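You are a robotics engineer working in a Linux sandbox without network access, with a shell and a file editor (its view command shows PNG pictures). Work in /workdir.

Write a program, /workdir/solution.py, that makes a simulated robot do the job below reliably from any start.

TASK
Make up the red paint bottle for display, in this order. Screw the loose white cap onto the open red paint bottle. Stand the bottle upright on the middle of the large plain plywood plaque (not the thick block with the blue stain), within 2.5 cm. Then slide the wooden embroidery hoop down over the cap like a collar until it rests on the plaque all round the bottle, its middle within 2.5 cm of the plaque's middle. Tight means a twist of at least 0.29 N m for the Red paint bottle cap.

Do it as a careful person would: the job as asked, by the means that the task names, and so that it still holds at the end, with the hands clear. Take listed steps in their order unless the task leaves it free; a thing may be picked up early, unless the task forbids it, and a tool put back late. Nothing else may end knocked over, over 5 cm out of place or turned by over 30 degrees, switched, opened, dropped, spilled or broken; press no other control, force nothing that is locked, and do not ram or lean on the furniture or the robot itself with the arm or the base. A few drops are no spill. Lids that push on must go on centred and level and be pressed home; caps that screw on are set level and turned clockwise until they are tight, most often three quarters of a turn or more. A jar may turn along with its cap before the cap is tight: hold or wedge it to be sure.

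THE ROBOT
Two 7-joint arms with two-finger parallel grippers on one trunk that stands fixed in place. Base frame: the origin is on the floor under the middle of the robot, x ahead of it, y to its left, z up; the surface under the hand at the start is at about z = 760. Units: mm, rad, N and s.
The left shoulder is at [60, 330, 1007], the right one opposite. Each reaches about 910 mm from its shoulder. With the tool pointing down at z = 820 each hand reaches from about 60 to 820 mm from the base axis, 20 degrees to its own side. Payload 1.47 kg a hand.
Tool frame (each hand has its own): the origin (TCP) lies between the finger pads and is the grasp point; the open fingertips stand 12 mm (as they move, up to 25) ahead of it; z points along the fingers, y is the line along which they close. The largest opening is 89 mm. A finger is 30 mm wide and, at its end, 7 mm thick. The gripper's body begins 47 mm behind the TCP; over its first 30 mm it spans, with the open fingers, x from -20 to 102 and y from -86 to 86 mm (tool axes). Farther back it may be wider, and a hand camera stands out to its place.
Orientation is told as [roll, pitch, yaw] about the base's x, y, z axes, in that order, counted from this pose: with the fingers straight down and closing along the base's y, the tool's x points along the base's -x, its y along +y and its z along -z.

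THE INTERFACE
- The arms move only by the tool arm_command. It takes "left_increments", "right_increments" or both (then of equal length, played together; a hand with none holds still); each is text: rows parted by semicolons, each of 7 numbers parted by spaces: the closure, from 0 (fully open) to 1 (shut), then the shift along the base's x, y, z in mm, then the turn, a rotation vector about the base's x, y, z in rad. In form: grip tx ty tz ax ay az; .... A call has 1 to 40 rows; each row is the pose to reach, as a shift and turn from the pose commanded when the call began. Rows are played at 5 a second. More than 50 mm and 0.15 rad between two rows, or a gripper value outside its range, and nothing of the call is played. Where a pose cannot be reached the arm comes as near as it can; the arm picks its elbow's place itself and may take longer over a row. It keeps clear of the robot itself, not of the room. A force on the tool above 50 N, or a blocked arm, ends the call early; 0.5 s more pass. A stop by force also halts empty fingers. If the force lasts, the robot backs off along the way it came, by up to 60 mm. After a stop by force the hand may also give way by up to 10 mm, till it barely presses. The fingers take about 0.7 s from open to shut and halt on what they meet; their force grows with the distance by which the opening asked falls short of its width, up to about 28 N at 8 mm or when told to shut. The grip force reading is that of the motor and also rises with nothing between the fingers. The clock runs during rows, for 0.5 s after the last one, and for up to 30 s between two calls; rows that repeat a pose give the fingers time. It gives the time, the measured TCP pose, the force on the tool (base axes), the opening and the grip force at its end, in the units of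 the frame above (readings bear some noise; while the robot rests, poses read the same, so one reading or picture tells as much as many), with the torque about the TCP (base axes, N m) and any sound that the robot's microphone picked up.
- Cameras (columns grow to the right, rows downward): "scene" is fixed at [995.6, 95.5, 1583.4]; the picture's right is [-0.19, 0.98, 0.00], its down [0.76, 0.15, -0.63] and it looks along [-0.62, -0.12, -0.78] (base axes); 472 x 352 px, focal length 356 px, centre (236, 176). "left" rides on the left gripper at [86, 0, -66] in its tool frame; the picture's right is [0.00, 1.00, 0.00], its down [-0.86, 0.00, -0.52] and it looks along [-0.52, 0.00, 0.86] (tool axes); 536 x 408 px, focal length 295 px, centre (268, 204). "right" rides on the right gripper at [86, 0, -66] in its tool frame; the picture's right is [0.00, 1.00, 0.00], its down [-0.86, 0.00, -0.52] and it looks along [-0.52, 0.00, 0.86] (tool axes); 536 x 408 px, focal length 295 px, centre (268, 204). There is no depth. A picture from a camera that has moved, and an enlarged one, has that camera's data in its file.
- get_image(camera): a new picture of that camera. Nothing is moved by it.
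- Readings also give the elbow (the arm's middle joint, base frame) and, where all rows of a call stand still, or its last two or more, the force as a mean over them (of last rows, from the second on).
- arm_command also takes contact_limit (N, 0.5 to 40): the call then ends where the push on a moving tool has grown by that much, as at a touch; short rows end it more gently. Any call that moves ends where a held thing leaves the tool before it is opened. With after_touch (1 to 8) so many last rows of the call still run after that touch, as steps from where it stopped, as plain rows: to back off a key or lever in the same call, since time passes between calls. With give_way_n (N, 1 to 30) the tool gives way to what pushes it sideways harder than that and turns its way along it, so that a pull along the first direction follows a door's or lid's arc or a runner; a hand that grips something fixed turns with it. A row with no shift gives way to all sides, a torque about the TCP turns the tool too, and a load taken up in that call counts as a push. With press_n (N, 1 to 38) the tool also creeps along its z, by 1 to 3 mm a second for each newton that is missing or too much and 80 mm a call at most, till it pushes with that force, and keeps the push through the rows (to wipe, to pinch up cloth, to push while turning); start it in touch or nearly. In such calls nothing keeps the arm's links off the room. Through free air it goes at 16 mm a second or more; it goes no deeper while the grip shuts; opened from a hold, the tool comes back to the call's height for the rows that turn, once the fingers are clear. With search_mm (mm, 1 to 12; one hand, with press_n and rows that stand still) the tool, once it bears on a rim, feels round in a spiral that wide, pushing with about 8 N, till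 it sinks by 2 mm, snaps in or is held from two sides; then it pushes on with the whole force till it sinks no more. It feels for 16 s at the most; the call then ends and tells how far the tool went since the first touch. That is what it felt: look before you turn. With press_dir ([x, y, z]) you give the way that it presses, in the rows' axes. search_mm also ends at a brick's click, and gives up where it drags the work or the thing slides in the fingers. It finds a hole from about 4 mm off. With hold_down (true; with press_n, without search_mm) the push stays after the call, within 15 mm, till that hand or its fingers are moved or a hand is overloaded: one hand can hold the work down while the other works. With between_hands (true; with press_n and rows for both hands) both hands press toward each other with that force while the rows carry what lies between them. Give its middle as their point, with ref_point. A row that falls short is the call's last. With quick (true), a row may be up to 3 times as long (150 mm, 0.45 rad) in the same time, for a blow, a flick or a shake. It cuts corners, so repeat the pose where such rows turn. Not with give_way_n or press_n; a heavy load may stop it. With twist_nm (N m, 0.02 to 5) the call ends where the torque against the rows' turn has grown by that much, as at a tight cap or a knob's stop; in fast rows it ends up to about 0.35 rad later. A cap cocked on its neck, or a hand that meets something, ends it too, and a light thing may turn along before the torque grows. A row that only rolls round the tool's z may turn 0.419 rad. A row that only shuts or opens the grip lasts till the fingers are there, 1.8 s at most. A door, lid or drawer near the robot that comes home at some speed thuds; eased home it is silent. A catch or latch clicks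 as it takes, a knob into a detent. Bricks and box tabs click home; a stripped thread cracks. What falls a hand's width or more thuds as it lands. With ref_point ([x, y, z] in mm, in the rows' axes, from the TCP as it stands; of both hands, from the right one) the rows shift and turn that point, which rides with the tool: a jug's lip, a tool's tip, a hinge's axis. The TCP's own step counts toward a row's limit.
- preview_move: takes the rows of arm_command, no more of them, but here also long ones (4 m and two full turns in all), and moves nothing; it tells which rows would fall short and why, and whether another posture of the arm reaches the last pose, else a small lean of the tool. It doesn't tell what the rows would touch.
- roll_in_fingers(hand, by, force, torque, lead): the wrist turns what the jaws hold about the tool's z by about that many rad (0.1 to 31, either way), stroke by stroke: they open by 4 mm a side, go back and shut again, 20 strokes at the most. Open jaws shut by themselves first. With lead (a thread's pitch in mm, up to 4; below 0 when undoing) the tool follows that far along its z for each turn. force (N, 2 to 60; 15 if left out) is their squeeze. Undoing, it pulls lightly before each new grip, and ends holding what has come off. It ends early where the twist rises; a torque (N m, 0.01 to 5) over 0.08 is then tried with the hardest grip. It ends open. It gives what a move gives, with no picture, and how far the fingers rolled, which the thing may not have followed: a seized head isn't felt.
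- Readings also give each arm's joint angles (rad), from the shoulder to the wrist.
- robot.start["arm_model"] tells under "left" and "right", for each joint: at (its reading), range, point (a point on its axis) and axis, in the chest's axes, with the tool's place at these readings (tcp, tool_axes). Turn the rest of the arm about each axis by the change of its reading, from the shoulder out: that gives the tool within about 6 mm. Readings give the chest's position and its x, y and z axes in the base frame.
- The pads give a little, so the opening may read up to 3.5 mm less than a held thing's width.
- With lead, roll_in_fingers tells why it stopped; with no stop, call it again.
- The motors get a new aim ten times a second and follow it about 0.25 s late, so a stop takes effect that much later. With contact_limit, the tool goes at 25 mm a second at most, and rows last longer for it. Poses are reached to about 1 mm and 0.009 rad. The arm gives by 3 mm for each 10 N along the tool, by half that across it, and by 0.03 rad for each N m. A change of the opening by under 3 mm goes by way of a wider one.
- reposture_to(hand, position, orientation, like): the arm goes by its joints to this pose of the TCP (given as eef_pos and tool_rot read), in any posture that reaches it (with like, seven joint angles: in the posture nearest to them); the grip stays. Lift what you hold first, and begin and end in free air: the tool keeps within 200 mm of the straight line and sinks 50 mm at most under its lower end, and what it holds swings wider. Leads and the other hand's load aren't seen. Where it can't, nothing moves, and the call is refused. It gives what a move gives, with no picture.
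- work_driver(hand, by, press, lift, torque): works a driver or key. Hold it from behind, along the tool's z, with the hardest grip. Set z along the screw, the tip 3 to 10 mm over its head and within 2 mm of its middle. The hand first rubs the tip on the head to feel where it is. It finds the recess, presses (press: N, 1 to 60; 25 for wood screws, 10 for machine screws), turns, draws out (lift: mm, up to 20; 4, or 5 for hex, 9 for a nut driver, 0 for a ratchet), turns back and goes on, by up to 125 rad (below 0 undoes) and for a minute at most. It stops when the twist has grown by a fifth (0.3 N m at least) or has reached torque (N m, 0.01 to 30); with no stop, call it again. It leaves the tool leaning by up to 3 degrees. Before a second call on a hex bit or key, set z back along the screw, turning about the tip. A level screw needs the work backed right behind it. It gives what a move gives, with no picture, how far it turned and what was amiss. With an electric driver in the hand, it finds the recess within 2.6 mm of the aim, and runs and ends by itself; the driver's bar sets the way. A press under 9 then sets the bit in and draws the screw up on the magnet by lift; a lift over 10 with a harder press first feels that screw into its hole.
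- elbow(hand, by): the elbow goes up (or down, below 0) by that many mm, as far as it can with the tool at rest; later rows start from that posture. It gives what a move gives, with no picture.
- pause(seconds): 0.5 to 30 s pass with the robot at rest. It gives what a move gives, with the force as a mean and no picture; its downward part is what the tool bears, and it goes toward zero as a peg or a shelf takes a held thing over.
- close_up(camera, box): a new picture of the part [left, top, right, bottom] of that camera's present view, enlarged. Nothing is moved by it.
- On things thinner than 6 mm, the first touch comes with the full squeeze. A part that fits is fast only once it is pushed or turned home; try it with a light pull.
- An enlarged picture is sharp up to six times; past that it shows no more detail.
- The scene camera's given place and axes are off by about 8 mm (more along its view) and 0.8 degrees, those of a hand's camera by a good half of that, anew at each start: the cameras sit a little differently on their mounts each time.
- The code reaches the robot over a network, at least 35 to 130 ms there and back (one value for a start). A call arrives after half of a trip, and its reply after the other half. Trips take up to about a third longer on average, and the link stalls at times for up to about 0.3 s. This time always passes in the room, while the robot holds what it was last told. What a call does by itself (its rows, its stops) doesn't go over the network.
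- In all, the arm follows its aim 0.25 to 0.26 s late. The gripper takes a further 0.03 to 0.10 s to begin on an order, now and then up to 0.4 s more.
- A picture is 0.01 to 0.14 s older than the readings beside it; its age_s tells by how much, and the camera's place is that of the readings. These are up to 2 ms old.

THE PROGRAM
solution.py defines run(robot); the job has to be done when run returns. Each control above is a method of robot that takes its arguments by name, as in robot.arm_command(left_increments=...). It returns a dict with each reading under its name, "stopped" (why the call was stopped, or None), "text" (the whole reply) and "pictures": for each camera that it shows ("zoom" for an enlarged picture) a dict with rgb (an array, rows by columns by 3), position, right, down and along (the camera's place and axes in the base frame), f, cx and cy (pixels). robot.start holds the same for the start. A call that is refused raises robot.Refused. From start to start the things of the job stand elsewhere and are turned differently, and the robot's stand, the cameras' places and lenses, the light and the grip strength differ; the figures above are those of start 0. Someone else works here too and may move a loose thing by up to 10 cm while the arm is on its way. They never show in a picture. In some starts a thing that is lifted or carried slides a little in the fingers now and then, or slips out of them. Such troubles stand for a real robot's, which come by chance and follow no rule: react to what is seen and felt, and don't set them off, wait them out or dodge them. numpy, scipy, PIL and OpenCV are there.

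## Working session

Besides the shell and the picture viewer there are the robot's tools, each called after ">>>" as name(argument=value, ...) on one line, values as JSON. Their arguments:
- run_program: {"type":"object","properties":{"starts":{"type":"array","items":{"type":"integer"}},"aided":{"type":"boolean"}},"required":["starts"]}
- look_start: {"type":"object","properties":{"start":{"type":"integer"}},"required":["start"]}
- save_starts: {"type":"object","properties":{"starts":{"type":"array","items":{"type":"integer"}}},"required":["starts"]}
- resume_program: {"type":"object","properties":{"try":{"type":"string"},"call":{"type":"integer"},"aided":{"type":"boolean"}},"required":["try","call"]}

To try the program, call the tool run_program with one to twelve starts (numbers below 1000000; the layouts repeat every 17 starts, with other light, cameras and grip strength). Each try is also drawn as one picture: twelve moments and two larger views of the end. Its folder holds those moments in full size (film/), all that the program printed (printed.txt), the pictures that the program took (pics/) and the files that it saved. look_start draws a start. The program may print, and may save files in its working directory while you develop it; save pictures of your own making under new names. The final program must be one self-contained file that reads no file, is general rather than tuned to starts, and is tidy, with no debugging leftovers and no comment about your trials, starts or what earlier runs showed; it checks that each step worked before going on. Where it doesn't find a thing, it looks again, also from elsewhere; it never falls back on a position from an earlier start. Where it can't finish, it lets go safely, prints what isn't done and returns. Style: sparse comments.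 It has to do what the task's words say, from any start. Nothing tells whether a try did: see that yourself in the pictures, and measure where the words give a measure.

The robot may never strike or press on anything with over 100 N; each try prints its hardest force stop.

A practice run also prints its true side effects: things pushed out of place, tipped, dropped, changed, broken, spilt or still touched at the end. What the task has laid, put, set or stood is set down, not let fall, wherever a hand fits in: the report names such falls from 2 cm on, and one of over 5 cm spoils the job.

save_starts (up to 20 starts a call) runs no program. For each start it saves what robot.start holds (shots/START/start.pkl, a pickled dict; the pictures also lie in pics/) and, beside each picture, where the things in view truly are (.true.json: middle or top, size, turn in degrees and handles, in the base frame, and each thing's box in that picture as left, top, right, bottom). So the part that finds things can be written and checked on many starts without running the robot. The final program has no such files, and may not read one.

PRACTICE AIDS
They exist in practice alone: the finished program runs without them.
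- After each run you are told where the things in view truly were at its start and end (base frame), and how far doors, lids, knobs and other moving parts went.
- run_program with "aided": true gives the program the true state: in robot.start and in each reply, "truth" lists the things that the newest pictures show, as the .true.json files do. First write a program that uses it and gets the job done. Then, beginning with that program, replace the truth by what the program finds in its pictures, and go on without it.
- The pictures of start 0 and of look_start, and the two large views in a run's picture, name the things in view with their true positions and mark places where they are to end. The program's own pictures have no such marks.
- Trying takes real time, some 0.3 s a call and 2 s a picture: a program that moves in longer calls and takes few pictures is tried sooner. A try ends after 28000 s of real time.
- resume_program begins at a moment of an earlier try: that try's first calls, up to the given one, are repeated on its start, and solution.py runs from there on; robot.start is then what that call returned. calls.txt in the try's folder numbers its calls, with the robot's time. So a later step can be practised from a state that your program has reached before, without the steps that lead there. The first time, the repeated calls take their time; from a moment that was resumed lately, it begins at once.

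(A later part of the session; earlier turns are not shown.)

```bash
cd /workdir; cat dev/src/a_head.py dev/src/b_arm.py
```

```text
"""Cap the red paint bottle, stand it on the plywood plaque and collar it with the hoop."""
from collections import namedtuple

import cv2
import numpy as np
from scipy import ndimage
from scipy.spatial.transform import Rotation

# Lengths in mm. A thing's place is the middle of its underside.
TABLE = 760.0
BOTTLE_R, BOTTLE_H, NECK_R = 19.0, 86.0, 10.7
CAP_R, CAP_H, CAPPED_H, LOOSE_H = 14.1, 14.0, 89.5, 94.5
HOOP_R, TUBE_R = 59.6, 4.9
PLAQUE_SIZE, PLAQUE_H = (120.0, 80.0), 9.0
OPENING = 88.9
TIGHT, TWIST_AIM, PITCH = 0.29, 0.45, 3.0

UP = np.array([0.0, 0.0, 1.0])
TOOL_DOWN = np.diag([-1.0, 1.0, -1.0])
rad = np.radians
norm = np.linalg.norm


class Retry(Exception):
    """A step went wrong in a way that a new look and another go may mend."""


class GiveUp(Exception):
    """The job cannot be finished."""


def wrap(a):
    return (a + np.pi) % (2 * np.pi) - np.pi


def heading(a):
    return np.array([np.cos(a), np.sin(a), 0.0])


def bearing(v):
    return float(np.arctan2(v[1], v[0]))


def at_height(p, z):
    return np.array([p[0], p[1], z], float)


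def apart(a, b):
    return float(np.hypot(a[0] - b[0], a[1] - b[1]))


def turn(v):
    return cv2.Rodrigues(np.array(v, float))[0]


def turn_between(a, b):
    return Rotation.from_matrix(b @ a.T).as_rotvec()


def levelling(axis):
    """The shortest turn that stands this axis upright."""
    w = np.cross(axis, UP)
    return w * np.arctan2(norm(w), axis[2]) / max(norm(w), 1e-9)


def aim(azimuth, tilt=0.0):
    """Tool axes for fingers leaning from straight down toward the azimuth, camera on top."""
    z = np.sin(tilt) * heading(azimuth) - np.cos(tilt) * UP
    x = np.cos(tilt) * heading(azimuth) + np.sin(tilt) * UP
    return np.column_stack([x, np.cross(z, x), z])


def tip_reach(width):
    """How far the fingertips stand ahead of the TCP at this opening."""
    return float(np.interp(width, [0, 10, 28, 38, 52, 70, OPENING],
                           [24.5, 24.5, 24.2, 23.6, 22.0, 18.3, 12.0]))


def hand_balls(p, R, width):
    """The hand as rows of x, y, z, radius."""
    w, tip = width / 2, tip_reach(width)
    balls = [(0, 0, -70, 30), (0, 0, -110, 38), (0, 0, -160, 42), (0, 0, -210, 48),
             (90, 0, -84, 19), (60, 0, -104, 9), (-43, 0, -93, 19), (-43, 0, -108, 19)]
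    for s in (-1, 1):
        balls += [(0, s * 28, -70, 27), (0, s * min(46 + w, 78), -43 - w / 3, 10),
                  (0, s * (w + 22), -34, 11), (0, s * (w + 8), -16, 13)]
        balls += [(x, s * (w + 4), tip - d, 7) for x in (-9, 9) for d in (6, 20)]
    balls = np.array(balls, float)
    return np.column_stack([p + balls[:, :3] @ R.T, balls[:, 3]])


def gap(a, b):
    if not len(a) or not len(b):
        return np.inf
    return float((norm(a[:, None, :3] - b[None, :, :3], axis=2) - a[:, 3:] - b[:, 3]).min())


class Arm:
    """Kinematics of one arm, for choosing postures."""

    def __init__(self, start, name):
        model = start["arm_model"][name]
        axes, origin = np.array(start["chest axes"]).T, np.array(start["chest position"])
        self.at, self.limits = np.array(model["at"]), np.array(model["range"])
        self.points = np.array(model["point"]) @ axes.T + origin
        self.axes = np.array(model["axis"]) @ axes.T
        self.axes /= norm(self.axes, axis=1)[:, None]
        self.tcp = axes @ np.array(model["tcp"]) + origin
        self.tool = axes @ np.array(model["tool_axes"]).T
        self.shoulder = self.points[1]
        self.sense = np.sign(self.axes[0, 2])

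    def forward(self, q):
        R, t = np.eye(3), np.zeros(3)
        points, axes = np.empty((7, 3)), np.empty((7, 3))
        for i in range(7):
            points[i], axes[i] = R @ self.points[i] + t, R @ self.axes[i]
            R = R @ turn(self.axes[i] * (q[i] - self.at[i]))
            t = points[i] - R @ self.points[i]
        return R @ self.tcp + t, R @ self.tool, points, axes

    def balls(self, q):
        shoulder, elbow, wrist = self.forward(q)[2][[1, 3, 5]]
        line = np.vstack([np.linspace(shoulder, elbow, 5), np.linspace(elbow, wrist, 8)])
        return np.column_stack([line, np.full(len(line), 55.0)])

    def solve(self, p, R, q, steps=40):
        q = np.array(q, float)
        for _ in range(steps):
            p1, R1, points, axes = self.forward(q)
            error = np.r_[(p - p1) / 300, cv2.Rodrigues(R @ R1.T)[0].ravel()]
            if norm(error) < 2e-3:
                return q
            J = np.vstack([np.cross(axes, p1 - points).T / 300, axes.T])
            d = J.T @ np.linalg.solve(J @ J.T + 1e-3 * np.eye(6), error)
            q = np.clip(q + d * min(1, 0.4 / np.abs(d).max()), *self.limits.T)
        return None

    def strain(self, q):
        """How awkward a posture is; infinite where it is unsafe."""
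        if q is None:
            return np.inf
        tcp, _, points, _ = self.forward(q)
        elbow, wrist = points[3], points[5]
        margin = np.minimum(q - self.limits[:, 0], self.limits[:, 1] - q).min()
        stretch = norm(wrist - self.shoulder)
        trunk = min(apart(wrist, self.shoulder), apart(tcp, self.shoulder),
                    apart(wrist, (0, 0)), apart(wrist, self.shoulder * [1, -1, 1]))
        if (margin < 0.1 or stretch > 646 or trunk < 170 or q[3] > 2.85
                or wrist[2] < TABLE + 110 or elbow[2] < TABLE + 180 or apart(elbow, (0, 0)) < 160):
            return np.inf
        return (max(0, 0.6 - margin) * 3 + max(0, stretch - 600) / 30 + max(0, 280 - trunk) / 80
                + max(0, TABLE + 150 - wrist[2]) / 30 + 0.3 * abs(q[2]) + 0.1 * abs(q[4]))

    def posture(self, p, R):
        """An easy elbow-up posture for this pose, or None."""
        out = bearing(p - 247 * R[:, 2] - self.shoulder)
        roll = -self.sense * wrap(bearing(R[:, 0] + R[:, 2] * R[2, 0] / 2) - out)
        seeds = [[self.sense * out, 0.3, 0, 1.8, 0, 1.0, roll]]
        if R[2, 2] > -0.5:
            seeds = [[self.sense * out + s * 0.3, 0.6, -s * 0.45, 2.1, s * 2.1, 1.3, -s * 2.6]
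                     for s in (1, -1)]
        best = min((self.solve(p, R, q) for q in seeds), key=self.strain)
        return best if np.isfinite(self.strain(best)) else None

    def follow(self, q, poses):
        """The last posture and the worst strain on straight lines through these poses."""
        worst = self.strain(q)
        for p, R in poses:
            if not np.isfinite(worst):
                break
            p0, R0 = self.forward(q)[:2]
            w = turn_between(R0, R)
            n = int(max(norm(p - p0) / 70, norm(w) / 0.3)) + 1
            for k in range(1, n + 1):
                q = self.solve(p0 + (p - p0) * k / n, turn(w * k / n) @ R0, q, 12)
                worst = max(worst, self.strain(q))
                if not np.isfinite(worst):
                    break
        return q, worst


class Link:
    """The robot with its newest readings."""

    def __init__(self, robot):
        self.robot, self.now = robot, robot.start

    def call(self, control, **arguments):
        try:
            reply = getattr(self.robot, control)(**arguments)
        except self.robot.Refused as refusal:
            raise Retry(f"{control} was refused ({refusal})") from None
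        if "left_eef_pos" in reply:
            self.now = reply
        return reply

    def pause(self, seconds):
        self.call("pause", seconds=seconds)


class Hand:
    def __init__(self, link, name):
        self.link, self.name = link, name
        self.arm = Arm(link.now, name)
        self.closure = 0.0
        self.load = self.origin = self.grip_width = None

    def reading(self, key):
        return np.array(self.link.now[f"{self.name}_{key}"], float)

    @property
    def p(self):
        return self.reading("eef_pos")

    @property
    def R(self):
        return Rotation.from_euler("xyz", self.reading("tool_rot")).as_matrix() @ TOOL_DOWN

    @property
    def azimuth(self):
        return bearing(np.cross(UP, self.R[:, 1]))

    @property
    def width(self):
        return float(self.reading("width"))

    @property
    def balls(self):
        return np.vstack([hand_balls(self.p, self.R, self.width), self.arm.balls(self.reading("joint angles"))])

    @property
    def carried(self):
        return self.load.moved(self.p, self.R, np.zeros(3))

    @property
    def gripping(self):
        return self.load is not None and self.width > self.grip_width - 4

    def note_load(self, thing):
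        self.load = thing.moved(-self.p, self.R.T, self.p)

    def play(self, rows, **options):
        """Play rows of (closure, shift, turn); gives why the call stopped early, if it did."""
        text = ";".join(" ".join(f"{v:.4f}" for v in (c, *d, *w)) for c, d, w in rows)
        reply = self.link.call("arm_command", **{self.name + "_increments": text}, **options)
        self.closure = rows[-1][0]
        return reply["stopped"]

    def shift(self, d=(0, 0, 0), w=(0, 0, 0), speed=200.0, spin=0.65, ease=False, hold=0, **options):
        d, w = np.array(d, float), np.array(w, float)
        n = int(max(norm(d) / speed, norm(w) / spin) * 5 * (1.5 if ease else 1)) + 1
        s = np.arange(n + 1) / n
        if ease:
            s = s * s * (3 - 2 * s)
        s = np.r_[s, np.ones(hold)]
        for i in range(0, len(s) - 1, 40):
            stopped = self.play([(self.closure, d * t, w * t) for t in s[i + 1:i + 41] - s[i]], **options)
            if stopped:
                return stopped
        return None

    def move(self, p, R=None, **options):
        return self.shift(p - self.p, (0, 0, 0) if R is None else turn_between(self.R, R), **options)

    def go(self, p, R=None, **options):
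        stopped = self.move(p, R, **options)
        if stopped or norm(p - self.p) > 6:
            raise Retry(f"the {self.name} hand did not get there ({stopped or 'out of reach'})")

    def settle(self, p, R, within=0.7):
        for _ in range(3):
            d, w = p - self.p, turn_between(self.R, R)
            if norm(d) < within and norm(w) < 0.012:
                break
            self.shift(0.6 * d, 0.6 * w)

    def touch(self, d, force=3.0, speed=12.0):
        """Feel along d; true where something was met."""
        return bool(self.shift(d, speed=speed, contact_limit=force))

    def open(self, width=OPENING):
        self.play([(float(np.clip(1 - width / OPENING, 0, 1)), (0, 0, 0), (0, 0, 0))] * 2)
        self.load = None

    def shut(self, expected):
        """Close the fingers; true where they hold something of about this width."""
        self.play([(1.0, (0, 0, 0), (0, 0, 0))] * 2)
        self.origin, self.grip_width = (self.p, self.R), self.width
        return abs(self.width - expected) < 3.8

    def rise(self, z):
        if self.p[2] < z - 5:
            self.move(at_height(self.p, z))

    def travel(self, p, R, q):
        """Go through free air, high over the table, to this pose in a posture like q."""
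        for lift in (TABLE + 190, TABLE + 250, TABLE + 320):
            self.rise(lift)
            over = at_height(p, max(p[2], lift))
            goal = self.arm.solve(over, R, q)
            if goal is None:
                over, goal = p, q
            now = self.reading("joint angles")
            way = [hand_balls(*self.arm.forward(now + (goal - now) * t)[:2], OPENING)
                   for t in np.linspace(0.1, 0.9, 9)]
            if min((b[:, 2] - b[:, 3]).min() for b in way) > TABLE + 125:
                break
        angles = Rotation.from_matrix(R @ TOOL_DOWN).as_euler("xyz")
        self.link.call("reposture_to", hand=self.name, position=over.tolist(),
                       orientation=angles.tolist(), like=goal.tolist())
        if norm(p - self.p) > 4:
            self.go(p, R)

    def park(self):
        """Stand aside, with the camera on the middle of the table."""
        side = np.sign(self.arm.shoulder[1])
        p = at_height(self.arm.shoulder + (370, side * 100, 0), TABLE + 340)
        R = aim(-side * rad(55), rad(70))
        if norm(p - self.p) > 20:
            self.travel(p, R, self.arm.posture(p, R))
```

```bash
cd /workdir; cat dev/src/c_view.py dev/src/d_things.py
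```

```text
# Colour layers are brightness, redness and woodiness. An edge's sense weighs inside minus outside.
SENSES = {"red": (-0.3, 1, 0), "wood": (0, 0, 1), "dark": (-1, 0, 0), "white": (2, -1, 0)}
SPACING = 3.0


class View:
    """One picture, in colour layers, with its camera's place."""

    def __init__(self, picture, position=None, axes=None):
        self.position = np.array(picture["position"] if position is None else position, float)
        self.axes = np.array([picture[k] for k in ("right", "down", "along")]) if axes is None else axes
        self.f, self.centre = picture["f"], np.array([picture["cx"], picture["cy"]]) - 0.5
        rgb = blur(picture["rgb"].astype(np.float32), 0.6) + 8
        grey = rgb.mean(axis=2)
        plain = (grey > 0.6 * np.percentile(grey, 90)) & (np.ptp(rgb, axis=2) < 0.25 * grey)
        r, g, b = (rgb / np.median(rgb[plain] if plain.any() else rgb[0], axis=0)).transpose(2, 0, 1)
        wood = np.clip((g - b) / (g + b) / 0.16, -0.3, 1.2)
        red = np.tanh(((r - g) / (r + g) - 0.08 * wood) / 0.25)
        self.layers = np.dstack([np.log((r + g + b) / 3), red, wood])
        self.hidden = np.zeros(grey.shape, np.uint8)

    def project(self, points):
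        local = (points - self.position) @ self.axes.T
        return self.centre + self.f * local[..., :2] / np.maximum(local[..., 2:], 5)

    def sample(self, image, uv, outside=0, smooth=True):
        if not uv.size:
            return np.zeros(uv.shape[:2] + image.shape[2:], image.dtype)
        return cv2.remap(image, np.clip(uv, -9, 9999).astype(np.float32), None,
                         cv2.INTER_LINEAR if smooth else cv2.INTER_NEAREST, borderValue=outside)

    def cover(self, pieces):
        """A mask of what is hidden already or lies behind these pieces."""
        mask = np.zeros_like(self.hidden)
        for points, _ in pieces:
            paint(mask, self.project(points), 1)
        return grow(mask, 3) | self.hidden

    def hide(self, balls):
        depths = (balls[:, :3] - self.position) @ self.axes[2]
        for (u, v), radius, depth in zip(self.project(balls[:, :3]), balls[:, 3], depths):
            if depth > 2 * radius:
                cv2.circle(self.hidden, (round(u), round(v)), round(self.f * radius / depth), 1, -1)

    def bare(self, spots):
        """Which of these spots show as empty table."""
        light, red, wood = blur(self.layers, 1.0).transpose(2, 0, 1)
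        odd = (np.hypot(*np.gradient(light)) > 0.025) | (light < -0.6) | (red > 0.25) | (np.abs(wood) > 0.3)
        odd = grow(odd.astype(np.uint8) | self.hidden, 4)
        return self.sample(odd, self.project(spots[None]), 1, smooth=False)[0] == 0

    def share(self, thing, hidden):
        """How much of a thing is in sight."""
        return 1 - float(self.sample(hidden, self.project(thing.balls[None, :, :3]), 1, smooth=False).mean())

    def outline(self, pieces, hidden):
        """Points on the visible outline of convex pieces, with outward picture normals and senses."""
        names, labels, found = list(SENSES), np.zeros_like(hidden), []
        for points, sense in sorted(pieces, key=lambda piece: -norm(piece[0].mean(0) - self.position)):
            uv, label = self.project(points), names.index(sense) + 1
            paint(labels, uv, label)
            hull = cv2.convexHull(uv.astype(np.float32), returnPoints=False).ravel()
            hull = np.r_[hull, hull[0]]
            steps = np.diff(uv[hull], axis=0)
            length = np.r_[0, np.cumsum(norm(steps, axis=1) + 1e-9)]
            s = np.arange(0.5, min(length[-1], 3000), SPACING)
            along = steps[np.searchsorted(length, s) - 1]
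            found.append(np.column_stack([*(np.interp(s, length, points[hull, i]) for i in range(3)),
                                          along[:, ::-1] * (1, -1) / norm(along, axis=1)[:, None],
                                          np.full(len(s), label)]))
        found = np.vstack(found)
        across = self.project(found[:, :3])[:, None] + found[:, None, 3:5] * np.array([-1.5, 2.0])[:, None]
        inner, outer = self.sample(labels, across, smooth=False).T
        seen = ~self.sample(hidden, across, 1, smooth=False).any(axis=1)
        found = found[seen & (inner == found[:, 5]) & (outer != found[:, 5])]
        return found[:, :3], found[:, 3:5], np.array(list(SENSES.values()))[found[:, 5].astype(int) - 1]

    def measure(self, pieces, hidden, pivot, freedom, reach):
        """For each outline point: its travel per freedom, the edge strengths across it, its share in mm."""
        points, normals, senses = self.outline(pieces, hidden)
        uv = self.project(points)
        moves = freedom[:3].T[:, None] + np.cross(freedom[3:].T[:, None], points - pivot)
        slopes = ((self.project(points + moves / 100) - uv) * normals).sum(axis=2).T * 100
        steps = np.arange(-2 * reach - 2, 2 * reach + 3) / 2
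        profile = self.sample(self.layers, uv[:, None] + normals[:, None] * steps[:, None], (np.nan,) * 3)
        profile = np.einsum("nkc,nc->nk", profile, senses)
        size = SPACING * (points - self.position) @ self.axes[2] / self.f
        return slopes, np.nan_to_num(profile[:, :-4] - profile[:, 4:]), size


def blur(image, sigma):
    return cv2.GaussianBlur(image, (0, 0), sigma)


def grow(image, radius):
    return cv2.dilate(image, cv2.getStructuringElement(cv2.MORPH_ELLIPSE, (2 * round(radius) + 1,) * 2))


def paint(image, uv, value):
    hull = cv2.convexHull(np.round(np.clip(uv, -3000, 3000) * 16).astype(np.int32))
    cv2.fillConvexPoly(image, hull, value, shift=4)


def vote(slopes, strength):
    """The values of the first three freedoms that put most outline points on edges."""
    slopes = slopes[:, :3]
    sizes = np.sqrt((slopes ** 2).mean(axis=0))
    step = max(1.0, (np.prod(5 * sizes + 1) / 6000) ** (1 / len(sizes)))
    grid = np.meshgrid(*(np.linspace(-2.5, 2.5, 2 * int(2.5 * size / step) + 3) for size in sizes))
    grid = np.stack(grid, -1).reshape(-1, len(sizes))
    wide = ndimage.maximum_filter1d(np.sqrt(np.clip(strength - 0.02, 0, 0.4)), 2 * int(step) + 1)
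    wide[:, [0, -1]] = 0
    index = np.clip(np.round(2 * grid @ slopes.T).astype(int) + wide.shape[1] // 2, 0, wide.shape[1] - 1)
    votes = wide[np.arange(len(wide)), index].mean(axis=1)
    return grid[np.argmax(votes * (1 - 0.03 * norm(grid, axis=1)))]


def motions(*columns):
    """The freedoms of a fit, from ("shift" or "turn", vector of its likely size)."""
    return np.array([[*v, 0, 0, 0] if what == "shift" else [0, 0, 0, *v] for what, v in columns], float).T


def fit(views, hidden, pieces, pivot, freedom):
    """The rigid motion about the pivot that lays the pieces' outlines on the edges in the views.

    Gives the shift, the turn, the share of the outline that has an edge, and that outline's length.
    """
    x = np.zeros(freedom.shape[1])
    for stage, reach in enumerate((70, 9, 6, 4, 3, 3)):
        shift, R = freedom[:3] @ x, turn(freedom[3:] @ x)
        moved = [((points - pivot) @ R.T + pivot + shift, sense) for points, sense in pieces]
        slopes, strength, size = map(np.concatenate, zip(*(
            view.measure(moved, mask, pivot + shift, freedom, reach) for view, mask in zip(views, hidden))))
        if len(size) < 8:
            return shift, R, 0.0, 0.0
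        if stage == 0:
            x[:3] = vote(slopes, strength)
            continue
        offsets = np.arange(-2 * reach, 2 * reach + 1) / 2
        peaks = strength * (strength >= ndimage.maximum_filter1d(strength, 3))
        best = np.argmax((peaks * np.exp(-2 * (offsets / reach) ** 2))[:, 1:-1], axis=1) + 1
        a, b, c = (strength[np.arange(len(size)), best + k] for k in (-1, 0, 1))
        offset = offsets[best] + np.clip((c - a) / np.maximum(2 * b - a - c, 1e-6), -1, 1) / 4
        clear = np.clip((b - 0.03) / 0.12, 0, 1) * (b >= np.maximum(a, c))
        step = np.zeros_like(x)
        for width in (reach / 2, reach / 4, 1, 1):
            weight = clear / (1 + ((offset - slopes @ step) / width) ** 2) / 2
            step = np.linalg.solve((slopes.T * weight) @ slopes + np.eye(len(x)),
                                   slopes.T @ (weight * offset) - x)
        x += step
    on_edge = (clear > 0.1) & (np.abs(offset - slopes @ step) < np.maximum(1.5, 2 / size))
    return freedom[:3] @ x, turn(freedom[3:] @ x), float(on_edge.mean()), float(size.sum())


def box(xs, ys, zs):
    return np.array([(x, y, z) for x in xs for y in ys for z in zs], float)


def rings(*profile, n=32):
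    a = np.arange(n) * 2 * np.pi / n
    return np.vstack([np.column_stack([r * np.cos(a), r * np.sin(a), np.full(n, h)]) for h, r in profile])


def fingertips(width):
    """The ends of both fingers in the tool's axes, as convex pieces."""
    pieces = []
    for s in (-1, 1):
        pad, back = s * (width / 2 + np.array([0, 3])), s * (width / 2 + np.array([1.5, 7]))
        pieces += [np.vstack([box((-14.6, 14), pad, (-36, -1.8)), box((-13.1, 12.5), pad, (-0.3,))]),
                   box((-10, 15), back, (-36, -1.0)), box((-10, 15), back + s, (-36, -17.2))]
    return [(points + tip_reach(width) * UP, "dark") for points in pieces]


def fingers(width):
    """Both whole fingers in the tool's axes, generously."""
    tip, w = tip_reach(width), width / 2
    return [(points * (1, s, 1), "dark") for s in (-1, 1)
            for points in (box((-15, 15.5), (w, w + 9), (-45, tip)), box((-15, 15.5), (w + 7, w + 14), (-45, tip - 30)),
                           np.vstack([box((-17, 19), (w + 8, w + 19), (tip - 42,)),
                                      box((-17, 19), (w + 3, w + 32), (tip - 65,))]))]


def hoop_shape():
    tube = rings((0, TUBE_R), n=10)[:, [0, 2, 1]] + (HOOP_R, 0, TUBE_R)
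    cuts = [tube @ turn(UP * a).T for a in np.linspace(0, 2 * np.pi, 25)]
    return [(np.vstack(pair), "wood") for pair in zip(cuts, cuts[1:])]


def plaque_shape(corner=8.0):
    rim = rings((0, corner), (PLAQUE_H, corner), n=16) @ turn(UP * np.pi / 16).T
    return [(rim + np.sign(rim) * (*(np.array(PLAQUE_SIZE) / 2 - corner), 0), "wood")]


BODY = [(rings((0, BOTTLE_R - 1), (1.5, BOTTLE_R), (45, BOTTLE_R), (60.5, BOTTLE_R), (72.5, NECK_R)), "red")]
CAP = rings((0, CAP_R), (CAP_H - 0.8, CAP_R), (CAP_H, CAP_R - 0.6))
SHAPES = {
    "bottle": BODY + [(rings((72.5, NECK_R), (BOTTLE_H - 0.3, NECK_R)), "red")],
    "cap": [(CAP, "white")],
    "hoop": hoop_shape(),
    "plaque": plaque_shape(),
}
MIDDLES = {"bottle": 42.0, "cap": CAP_H / 2, "hoop": TUBE_R, "plaque": PLAQUE_H / 2}
RADII = {"bottle": BOTTLE_R, "cap": CAP_R}


class Thing:
    """A thing's pose. The hoop's x axis points to its clasp; capped is a bottle's height with its cap on."""

    def __init__(self, kind, p, R=np.eye(3), capped=0.0):
        self.kind, self.p, self.R, self.capped = kind, np.array(p, float), R, capped
        self.axis, self.yaw = R[:, 2], bearing(R[:, 0])
        self.middle = self.p + MIDDLES[kind] * self.axis
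        self.upright, self.lying = self.axis[2] > 0.7, abs(self.axis[2]) <= 0.7
        self.stance, self.seen_from = (self.upright, self.lying, capped), np.inf

    @property
    def pieces(self):
        shape = BODY + [(CAP + (self.capped - CAP_H) * UP, "white")] if self.capped else SHAPES[self.kind]
        return [(points @ self.R.T + self.p, sense) for points, sense in shape]

    @property
    def balls(self):
        if self.kind == "bottle":
            shape = [(0, 0, z, BOTTLE_R + 1) for z in (15, 35, 55)] + [(0, 0, 78, 17)]
        elif self.kind == "cap":
            shape = [(*(7 * heading(a) + 6 * UP), 9) for a in range(6)]
        elif self.kind == "hoop":
            shape = [(*(HOOP_R * heading(a) + TUBE_R * UP), TUBE_R + 1) for a in np.arange(0, 6.28, 0.13)]
        else:
            shape = [(x, y, 0, 10) for x in range(-52, 53, 13) for y in range(-32, 33, 16)]
        shape = np.array(shape, float)
        return np.column_stack([shape[:, :3] @ self.R.T + self.p, shape[:, 3]])

    @property
    def tilt(self):
        return float(norm(levelling(self.axis)))

    def moved(self, shift, R=np.eye(3), pivot=None):
        pivot = self.middle if pivot is None else pivot
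        return Thing(self.kind, R @ (self.p - pivot) + pivot + shift, R @ self.R, self.capped)


def resting(kind, spot, capped=0.0):
    """The poses in which a thing may rest with its middle over this spot of a level surface."""
    def pose(yaw, tilt, height):
        R = turn(UP * yaw) @ turn((0, tilt, 0))
        return Thing(kind, spot + height * UP - MIDDLES[kind] * R[:, 2], R, capped)

    yaws = rad(np.arange(0, 180, 12)) if kind == "plaque" else [0.0]
    poses = [pose(yaw, 0, MIDDLES[kind]) for yaw in yaws]
    if kind in RADII:
        poses += [pose(yaw, np.pi / 2, RADII[kind]) for yaw in rad(np.arange(0, 360, 15))]
    return poses + [pose(0, np.pi, MIDDLES[kind])] * (kind == "cap")


def sketch(thing, eye, onto, shape, step):
    """The pattern that a thing should give in a picture laid flat."""
    image = np.zeros(shape, np.float32)
    pieces = sorted(thing.pieces, key=lambda piece: -norm(piece[0].mean(axis=0) - eye))
    if thing.kind != "cap":
        for points, sense in pieces:
            paint(image, onto(points), 1.0)
        around = grow(image, 10 / step) - grow(image, 2.5 / step)
        if thing.kind == "bottle":
            bands = [(rings((low, BOTTLE_R), (high, BOTTLE_R)) @ thing.R.T + thing.p, value)
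                     for low, high, value in ((0, 9, 1.0), (9, 43, 0.4))]
            bands += [(points[(points - thing.middle) @ thing.axis > 0], 1.0 if sense == "red" else -0.7)
                      for points, sense in thing.pieces]
            for points, value in bands[::1 if (eye - thing.middle) @ thing.axis > 0 else -1]:
                paint(image, onto(points), value)
        weight = 2.5 if thing.kind == "bottle" else 1.2
        return image / max(image[image > 0].sum(), 1) - weight * around / max(around.sum(), 1)
    points = pieces[0][0]
    paint(image, onto(points * (1, 1, 0) + points[:, 2].min() * UP), -0.5)
    image = blur(image, 7 / step)
    paint(image, onto(points), -0.4)
    if thing.lying:
        for level, value in ((-2, -0.15), (5, 0.08)):
            paint(image, onto(points[points[:, 2] > thing.middle[2] + level]), value)
    inside, closed, _ = np.split(points, 3)
    if (eye - closed[0]) @ thing.axis > 0:
        paint(image, onto(closed), -0.2 if thing.lying else 0.1)
    elif (eye - inside[0]) @ thing.axis < 0:
        paint(image, onto(inside), -0.2 if thing.lying else 0.1)
        paint(image, onto(thing.p + 0.86 * (inside - thing.p)), -0.65)
    return image


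def match(view, poses, radius, hidden, step):
    """Slide each pose over the table within the radius; gives each one's best score and shift."""
    origin, eye, kind = poses[0].middle, view.position, poses[0].kind

    def onto(points):
        return (eye + (points - eye) * (origin[2] - eye[2]) / np.minimum(points[:, 2:] - eye[2], -15)
                - origin)[:, :2] / step

    extent = max(np.abs(onto(np.vstack([p for p, _ in pose.pieces]))).max() for pose in poses[::3])
    half, slack = int(min(extent + 13 / step, 80)), int(radius / step) + 1
    axis = np.arange(-half - slack, half + slack + 1) * step
    uv = view.project(origin + np.dstack([*np.meshgrid(axis, axis), np.zeros((len(axis),) * 2)]))
    seen = 1 - view.sample(hidden, uv, 1, smooth=False).astype(np.float32)
    light, red, wood = view.sample(view.layers, uv).transpose(2, 0, 1)
    red, wood = np.clip((red - 0.35) / 0.35, 0, 1), np.clip((wood - 0.3) / 0.35, 0, 1)
    if kind == "cap":
        plain = seen * (1 - red) * (1 - wood)
        image = plain * (light - blur(light * plain, 14 / step) / (blur(plain, 14 / step) + 1e-3))
        pixel = norm(origin - eye) / view.f / step
        window = np.hypot(*np.mgrid[-half:half + 1, -half:half + 1]) < half
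        energy = cv2.matchTemplate(image ** 2 + 0.03 * (seen - plain), window.astype(np.float32), cv2.TM_CCORR)
    else:
        image = seen * (red if kind == "bottle" else wood * (1 - red) * np.clip((light + 0.9) / 0.5, 0.4, 1))
    if np.abs(image).max() < 0.1:
        return [(0.0, np.zeros(3))] * len(poses)
    results = []
    for pose in poses:
        pattern = sketch(pose, eye, lambda points: onto(points) + half, (2 * half + 1,) * 2, step)
        if kind == "cap":
            pattern = window * (blur(pattern, max(0.6, 0.7 * pixel)) - blur(pattern, 14 / step))
        scores = cv2.matchTemplate(image, pattern, cv2.TM_CCORR)
        if kind == "cap":
            own = (pattern ** 2).sum()
            scores /= np.sqrt(own * (np.maximum(energy, 0) + 0.08 * own)) * np.maximum(1, energy / own / 3)
        _, score, _, (i, j) = cv2.minMaxLoc(scores)
        results.append((score, np.array([i - slack, j - slack, 0.0]) * step))
    return results
```

```bash
cd /workdir; cat dev/src/e_eyes.py; cat dev/src/z_dev.py dev/src/z_fault.py
```

```text
KINDS = ("bottle", "plaque", "hoop", "cap")
LEAST_SCORE = {"bottle": 0.4, "plaque": 0.48, "hoop": 0.24, "cap": 0.62}
LEAST_SUPPORT = {"bottle": 0.56, "plaque": 0.68, "hoop": 0.52}
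LEAST_OUTLINE = {"bottle": 85, "plaque": 60, "hoop": 200}
MOUNT_PLAY = np.diag([3.5, 3.0, 5.0, 0.005, 0.005, 0.005])
CLOSE = 340.0
SPOTS = box(np.arange(200, 1000, 20), np.arange(-600, 601, 20), (TABLE,))


class Eyes:
    """The cameras, and what they have shown of the table."""

    def __init__(self, link, hands):
        self.link, self.hands = link, hands
        self.mounts, self.things, self.doubts = {}, {}, []
        self.bare = np.zeros(len(SPOTS), bool)
        self.bottle_states = (0.0,)

    def picture(self, camera):
        return self.link.call("get_image", camera=camera)["pictures"][camera]

    def hand_view(self, hand):
        picture = self.picture(hand.name)
        given = View(picture)
        place, axes = self.mounts.get(hand.name, (hand.R.T @ (given.position - hand.p), given.axes @ hand.R))
        if hand.name not in self.mounts and hand.width > OPENING - 1.5:
            # The open fingers show how the camera really sits on its mount.
            view = View(picture, place, axes)
            view.hidden[int(0.86 * len(view.hidden)):] = 1
            shift, R, support, _ = fit([view], [view.hidden], fingertips(OPENING), place, MOUNT_PLAY)
            if support > 0.8:
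                place, axes = self.mounts[hand.name] = place - R.T @ shift, axes @ R
        view = View(picture, hand.p + hand.R @ place, axes @ hand.R.T)
        view.hidden = view.cover([(points @ hand.R.T + hand.p, sense) for points, sense in fingers(hand.width)])
        return view

    def close_views(self, *hands):
        self.link.pause(0.5)
        return [self.hand_view(hand) for hand in hands]

    def all_views(self):
        """Both hands' views, then the scene's."""
        views = self.close_views(*self.hands) + [View(self.picture("scene"))]
        for view, owner in zip(views, (*self.hands, None)):
            for hand in self.hands:
                if hand is not owner:
                    view.hide(hand.balls)
            self.bare |= view.bare(SPOTS)
        return views

    @property
    def clutter(self):
        """Balls on what was never seen as empty table, the things of the job apart."""
        own = np.vstack([thing.balls for thing in self.things.values()])
        spots = SPOTS[~self.bare]
        spots = spots[norm(spots[:, None, :2] - own[None, :, :2], axis=2).min(axis=1) > 45]
        return np.column_stack([spots + 8 * UP, np.full(len(spots), 12.0)])

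    def floor(self, p):
        """The spot of the plaque or the table under this point."""
        plaque = self.things.get("plaque")
        on_plaque = plaque and (np.abs((p - plaque.p) @ plaque.R[:, :2]) < np.array(PLAQUE_SIZE) / 2).all()
        return at_height(p, TABLE + PLAQUE_H * bool(on_plaque))

    def mask(self, view, kind, searching=False):
        hiding = {"bottle": (), "plaque": ("bottle",) if searching else ("bottle", "hoop"),
                  "hoop": ("bottle", "plaque") if searching else ("bottle",), "cap": ("bottle", "hoop")}[kind]
        return view.cover([piece for name in hiding if name in self.things for piece in self.things[name].pieces])

    def poses(self, kind, spot):
        spot = at_height(spot, TABLE) if kind == "plaque" else self.floor(spot)
        return [pose for capped in (self.bottle_states if kind == "bottle" else (0.0,))
                for pose in resting(kind, spot, capped)]

    def rivals(self, view, thing):
        """The poses that one view can tell apart: which way up a thing is shows only in a cap from close by."""
        poses = self.poses(thing.kind, thing.middle)
        if thing.kind == "cap" and norm(thing.p - view.position) < CLOSE:
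            return poses
        return [pose for pose in poses if pose.stance == thing.stance] or poses

    def judge(self, views, poses, radius):
        """The one of these poses, shifted by up to the radius, that best explains the views, after its score."""
        kind, spot = poses[0].kind, poses[0].middle
        scores, weight, found = np.zeros(len(poses)), 0.06, []
        for view in views:
            mask = self.mask(view, kind, True)
            step = max(norm(spot - view.position) / 400, 0.7) * (1 if kind == "cap" else 1.5)
            _, shift = max(match(view, poses, radius, mask, 1.5 * step), key=lambda result: result[0])
            near = [pose.moved(shift) for pose in poses]
            results = match(view, near, 14, mask, step)
            seen = min(view.share(near[0], mask), view.share(poses[0], mask) + 0.3) ** 2
            scores += seen * np.array([score for score, _ in results])
            weight += seen
            found.append([(score * seen / step, pose.moved(shift)) for pose, (score, shift) in zip(near, results)])
        scores = scores / weight - [0.06 * pose.lying for pose in poses]
        best = int(np.argmax(scores))
        return scores[best], max((each[best] for each in found), key=lambda pair: pair[0])[1]

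    def search(self, views, kind):
        """The likeliest place of a thing on the whole table, or None."""
        masks, hits, spots = [self.mask(view, kind, True) for view in views], [], []
        for spot in box(np.arange(250, 1000, 120), np.arange(-600, 601, 120), (TABLE,)):
            poses = resting(kind, spot, self.bottle_states[-1] * (kind == "bottle"))
            for view, mask in zip(views, masks):
                results = match(view, poses[:1] + poses[1::2], 65, mask, 2.5 if kind == "cap" else 4)
                score, shift = max(results, key=lambda result: result[0])
                hits.append((score, spot + shift))
        for score, spot in sorted(hits, key=lambda hit: -hit[0]):
            if score > 0.1 and len(spots) < 6 and all(apart(spot, other) > 35 for other in spots):
                spots.append(spot)

        def merit(candidate):
            score, thing = candidate
            far = min(apart(thing.p, self.things[kind].p) / 400, 1) if kind in self.things else 0
            return score - 0.15 * far - 0.15 * sum(apart(thing.p, p) < 30 for name, p in self.doubts if name == kind)

        candidates = [self.judge(views, self.poses(kind, spot), 35) for spot in spots]
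        candidates = [candidate for candidate in candidates if candidate[0] > LEAST_SCORE[kind]]
        return max(candidates, key=merit)[1] if candidates else None

    def track(self, view, thing):
        """The exact pose of a thing that lies about where it is thought to, or None."""
        kind, mask = thing.kind, self.mask(view, thing.kind)
        if kind == "cap":
            score, cap = self.judge([view], self.rivals(view, thing), 15)
            if score < LEAST_SCORE[kind]:
                return None
            poses = [cap.moved(0, turn(UP * a)) for a in rad(np.arange(-9, 10, 3) if cap.lying else [0])]
            results = match(view, poses, 3, mask, max(norm(cap.p - view.position) / 500, 0.4))
            best = int(np.argmax([score for score, _ in results]))
            return poses[best].moved(results[best][1])
        x, y, _ = np.eye(3)
        freedom = [("shift", 5 * x), ("shift", 5 * y)]
        if kind == "plaque" or thing.lying:
            freedom += [("turn", rad(4) * UP)]
        if kind == "hoop" and "plaque" in self.things and apart(thing.p, self.things["plaque"].p) < 140:
            freedom += [("shift", 1.5 * UP), ("turn", rad(1.5) * x), ("turn", rad(1.5) * y)]
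        shift, R, support, length = fit([view], [mask], thing.pieces, thing.middle, motions(*freedom))
        if support < LEAST_SUPPORT[kind] or length < LEAST_OUTLINE[kind]:
            return None
        thing = thing.moved(shift, R)
        return with_clasp(view, self.mask(view, kind, True), thing) if kind == "hoop" else thing

    def locate(self, view, kind):
        """Look for a thing near its known place; true where it was found."""
        old = self.things[kind]
        new = self.track(view, old)
        if new is None:
            score, new = self.judge([view], self.rivals(view, old), 40)
            new = self.track(view, new) if score > 0.8 * LEAST_SCORE[kind] else None
        if new is None:
            return False
        new.seen_from = norm(new.p - view.position)
        if new.seen_from < 1.6 * old.seen_from or apart(new.middle, old.middle) > 3 + new.seen_from / 60:
            self.things[kind] = new
        return True

    def find(self, views, kind):
        """Look for a thing in the hands' views and the scene's; true where a hand has measured it."""
        def measure():
            thing = self.things[kind]
            return any(self.locate(view, kind) for view in sorted(
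                views[:-1], key=lambda view: norm(thing.p - view.position) / (view.share(thing, view.hidden) ** 2 + 0.01)))

        old = self.things.get(kind)
        if old and (kind == "cap" and old.seen_from > CLOSE or kind == "bottle" and (
                len(self.bottle_states) > 1 or not all(self.track(view, old) for view in views[:-1]))):
            score, new = self.judge(views, self.poses(kind, old.middle), 40)
            if score > LEAST_SCORE[kind] and (new.stance != old.stance or new.lying):
                self.things[kind] = new
        if old and measure():
            return True
        new = self.search(views, kind)
        if new:
            self.things[kind] = new
        return new is not None and measure()

    def held(self, hand, *others):
        """Measure how the load really sits in the fingers; true where that could be seen."""
        views, thing = self.close_views(hand, *others), hand.carried
        across, ahead = hand.R[:, 1], np.cross(UP, hand.R[:, 1])
        masks, pivot, guesses = [0 * view.hidden for view in views], thing.middle, [(0, 0, 0)]
        if thing.kind == "hoop":
            masks, pivot = [self.mask(view, "hoop") for view in views], hand.p + 21 * hand.R[:, 2]
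            guesses += [rad(a) * axis for a in (12, -12, 24, -24) for axis in (across, ahead)]
            freedom = [("shift", 3 * ahead), ("turn", rad(4) * across), ("turn", rad(3) * ahead), ("shift", 2 * UP)]
        elif thing.kind == "bottle":
            guesses += [rad(a) * across for a in (8, -8, 16, -16)]
            freedom = [("turn", rad(3) * across), ("shift", 3 * UP), ("shift", across), ("shift", ahead)]
        else:
            guesses += [rad(a) * across for a in (12, -12)]
            freedom = [("shift", 2.5 * ahead), ("shift", 2 * UP), ("turn", rad(3) * across), ("shift", across)]
        for guess in guesses:
            start = thing.moved(0, turn(guess), pivot)
            shift, R, support, _ = fit(views, masks, start.pieces, pivot, motions(*freedom))
            if support > 0.52:
                hand.note_load(start.moved(shift, R, pivot))
                return True
        return False


def with_clasp(view, mask, hoop):
    """The hoop turned so that its x axis points to the clasp, where that shows."""
    uv = view.project(rings(*((TUBE_R, HOOP_R + r) for r in (8, 10, 12, 21)), n=72) @ hoop.R.T + hoop.p)
    uv = uv.reshape(4, 72, 2)
    brass = np.clip(view.sample(view.layers, uv)[..., 2], 0, 1) * (1 - view.sample(mask, uv, 1, smooth=False))
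    signs = ndimage.uniform_filter1d(brass[:3].mean(axis=0) - brass[3], 4, mode="wrap")
    if signs.max() < 0.3:
        return hoop
    return hoop.moved(0, turn(hoop.axis * (np.argmax(signs) - 0.5) * np.pi / 36))


# ---- dev harness ----
import pickle, time, traceback
np.set_printoptions(precision=1, suppress=True, linewidth=200)
NAMES = {'bottle': 'red paint bottle', 'cap': 'Red paint bottle cap', 'hoop': 'embroidery hoop', 'plaque': 'plywood plaque'}
DEV = dict(job=None, depth=0, n=0, calls=0, truth={}, fault=None)
LOG = open('log.txt', 'w')


def log(*a):
    job = DEV['job']
    print(f"{job.link.now['time_s']:6.1f} #{DEV['calls']:3d}" if job else '', ' ' * DEV['depth'], *a, file=LOG, flush=True)


def show(x):
    if isinstance(x, Thing):
        t = DEV['truth'].get(NAMES[x.kind])
        s = f"<{x.kind}{'+' if x.capped else ''} {x.middle} tilt{np.degrees(x.tilt):.0f} yaw{np.degrees(x.yaw):.0f}"
        if t:
            c = np.array(t['centre'], float)
            if x.kind == 'hoop':
                c -= 3 * heading(rad(t['yaw'] + 90))
            s += f" ERR{x.middle - c} T{t.get('tilt')}" + (f" dyaw{np.degrees(wrap(x.yaw - rad(t['yaw'] + 90))):.0f}" if x.kind == 'hoop' else '')
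        return s + '>'
    if isinstance(x, Hand):
        return x.name
    if isinstance(x, Move):
        return f"Move({x.cost:.2f} {x.hand.name} tilt{np.degrees(x.grip.tilt):.0f} {x.grip.inside} {np.degrees(x.begin):.0f}->{np.degrees(x.end):.0f})"
    if isinstance(x, Capping):
        return f"Capping({x.cost:.2f} az{np.degrees(x.azimuth):.0f} pick{np.degrees(x.pick):.0f})"
    if isinstance(x, np.ndarray):
        return str(x) if x.size < 8 else 'M'
    if isinstance(x, (list, tuple)):
        return '(' + ','.join(show(y) for y in x) + ')'
    if isinstance(x, float):
        return f'{x:.2f}'
    return getattr(x, 'tag', 'view') if isinstance(x, View) else 'f' if callable(x) else str(x)


def spy(cls, name, after=None, enter=True):
    f = getattr(cls, name)

    def g(self, *a, **k):
        if enter:
            log(name, *map(show, a))
        DEV['depth'] += 1
        try:
            r = f(self, *a, **k)
        finally:
            DEV['depth'] -= 1
        if after:
            log(name, '=', show(r), show(after(self, *a)))
        return r
    setattr(cls, name, g)


_call, _hand_view, _fit = Link.call, Eyes.hand_view, fit


def call(self, control, **k):
    DEV['calls'] += 1
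    if DEV['fault']:
        DEV['fault'](control, k)
    r = _call(self, control, **k)
    if control == 'get_image':
        DEV['pic'] = r['pictures'][k['camera']]
    for t in r.get('truth', []):
        DEV['truth'][t['name']] = t
    if r.get('stopped') or 'heard' in r['text'] or 'sound' in r['text'].lower():
        h = 'left' if 'left_increments' in k else 'right'
        log('  !', control, h, (r.get('stopped') or '')[:75], np.array(r[h + '_eef_pos']), np.array(r[h + '_ft_force']),
            [l for l in r['text'].split('\n') if 'sound' in l.lower() or 'heard' in l])
    return r


def hand_view(self, hand):
    v = _hand_view(self, hand)
    DEV['n'] += 1
    v.tag = f"v{DEV['n']}{hand.name[0]}"
    ok, jpg = cv2.imencode('.png', DEV['pic']['rgb'])
    pickle.dump(dict(pic={k: x for k, x in DEV['pic'].items() if k != 'rgb'}, png=jpg, position=v.position, axes=v.axes, hand=hand.name, p=hand.p, R=hand.R,
                     width=hand.width, truth=dict(DEV['truth']), things={k: (t.p, t.R, t.capped) for k, t in self.things.items()},
                     load=hand.load and (hand.load.kind, hand.carried.p, hand.carried.R, hand.load.capped)), open(f"v{DEV['n']:03d}.pkl", 'wb'))
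    return v


def fit(views, *a):
    r = _fit(views, *a)
    log('  fit', show(views), r[0], np.degrees(Rotation.from_matrix(r[1]).as_rotvec()), f'sup {r[2]:.2f} len {r[3]:.0f}')
    return r


Link.call, Eyes.hand_view = call, hand_view
for _n in ('survey look_around confirm follow_plaque draw_near haul place_load pick put_down relocate tip_up let_go hold_bottle take_cap fetch_cap '
           'retake_cap seat_cap screw_cap unscrew_cap cap_bottle stand_bottle collar').split():
    if hasattr(Job, _n):
        spy(Job, _n)
spy(Job, 'cap_on_neck', lambda s, *a: '', False)
spy(Job, 'check_placing', lambda s, k, *a: (s.things[k].p - s.top, s.placed), False)
spy(Hand, 'shut', lambda s, *a: (s.width, s.p), False)
spy(Planner, 'move', lambda s, *a: a[0].kind, False)
spy(Planner, 'capping', lambda s, *a: '', False)
spy(Eyes, 'locate', lambda s, v, k: (v, s.things[k]), False)
spy(Eyes, 'search', lambda s, v, k: k, False)
spy(Eyes, 'find', lambda s, v, k: s.things.get(k), False)
spy(Eyes, 'held', lambda s, h, *a: h.carried, False)
_init = Job.__init__


def init(self, robot):
    _init(self, robot)
    DEV['job'] = self
    for t in robot.start.get('truth', []):
        DEV['truth'][t['name']] = t


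Job.__init__ = init
_print = print


def print(*a, **k):
    _print(*a, **k)
    if 'file' not in k:
        log('PRINT', *a)


# ---- dev fault injection ----
import os, re
_m = re.search(r'start(\d+)', os.getcwd())
_key = None


def fault_setup(job):
    s = job.link.now
    key = round(s['left_eef_pos'][0] + s['right_eef_pos'][1] + s['left_eef_pos'][2], 1)
    name = FAULTS.get(int(_m[1])) if _m else FAULTS.get(key, FAULTS.get('all'))
    log('FAULT', name, os.getcwd(), key)
    if not name:
        return
    state = dict(done=False)
    carry = Job.carry

    def drop(hand, tilt=0.0, axis=None, d=(0, 0, 0)):
        state['done'] = True
        log('INJECT drop', name)
        load = hand.load
        p, R = hand.p, hand.R
        if tilt or any(d):
            w = rad(tilt) * (hand.R[:, 1] if axis is None else axis)
            m = hand.carried.middle
            hand.move(m + d + turn(w) @ (p - m), turn(w) @ R)
        hand.open(hand.width + 25)
        hand.link.pause(1)
        hand.move(hand.p + 40 * UP - 30 * hand.R[:, 2])
        hand.play([(1.0, (0, 0, 0), (0, 0, 0))] * 2)
        hand.load = load
        job.check_load(hand)

    def faulty(self, hand, p, R=None, **k):
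        t = hand.carried
        b = self.things['bottle']
        if not state['done']:
            z = t.p[2] - TABLE
            if t.kind == 'cap':
                if name == 'cap_high' and z > 85: drop(hand)
                if name == 'cap_high_tilt' and z > 85: drop(hand, 25)
                if name == 'cap_neck' and z < 100 and apart(t.p, b.p) < 5: drop(hand)
                if name == 'cap_neck_off' and z < 100 and apart(t.p, b.p) < 5: drop(hand, d=(5, 2, 0))
                if name == 'cap_side' and z > 12: drop(hand, -65, d=(0, 0, 12))
                if name.startswith('cocked') and z < 100 and apart(t.p, b.p) < 5:
                    state['done'] = True
                    w = rad(float(name[6:])) * hand.R[:, 1]
                    r = carry(self, hand, t.p + (p - hand.p) + turn(w) @ (hand.p - t.p), turn(w) @ R)
                    hand.settle = lambda *a: hand.__dict__.pop('settle')
                    return r
            if t.kind == 'bottle' and t.capped:
                if name == 'bottle_low' and z > 20: drop(hand)
                if name == 'bottle_tilt' and z > 20 and apart(t.p, self.top) < 110: drop(hand, -30)
                if name == 'bottle_side' and z > 20 and apart(t.p, self.top) < 110: drop(hand, 30, heading(hand.azimuth))
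                if name == 'bottle_edge' and z > 20 and apart(t.p, self.top) < 110: drop(hand, d=(self.top - t.p) * (.5, .5, 0))
                if name == 'bottle_plaque' and z > 20 and apart(t.p, self.top) < 10: drop(hand, -30)
            if t.kind == 'hoop':
                if name == 'hoop_near' and z > 100: drop(hand)
                if name == 'hoop_half' and z > 100: drop(hand, d=at_height(self.top - t.p, 0) * (1 - 62 / apart(self.top, t.p)))
                if name == 'hoop_third' and z > 100: drop(hand, d=at_height(self.top - t.p, 0) * (1 - 42 / apart(self.top, t.p)))
                if name == 'hoop_over' and z > 100 and apart(t.p, self.top) < 10: drop(hand)
        return carry(self, hand, p, R, **k)
    Job.carry = faulty
    if name.startswith('moved_'):
        kind = name[6:]
        f = {'plaque': 'stand_bottle', 'cap': 'cap_bottle', 'bottle': 'cap_bottle'}[kind]
        old = getattr(Job, f)

        def lie(self):
            if not state['done']:
                state['done'] = True
                self.things[kind] = self.things[kind].moved(np.array([-45., -60, 0]), turn(UP * .3))
            return old(self)
        setattr(Job, f, lie)


_init2 = Job.__init__


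def init2(self, robot):
    _init2(self, robot)
    fault_setup(self)


Job.__init__ = init2
```

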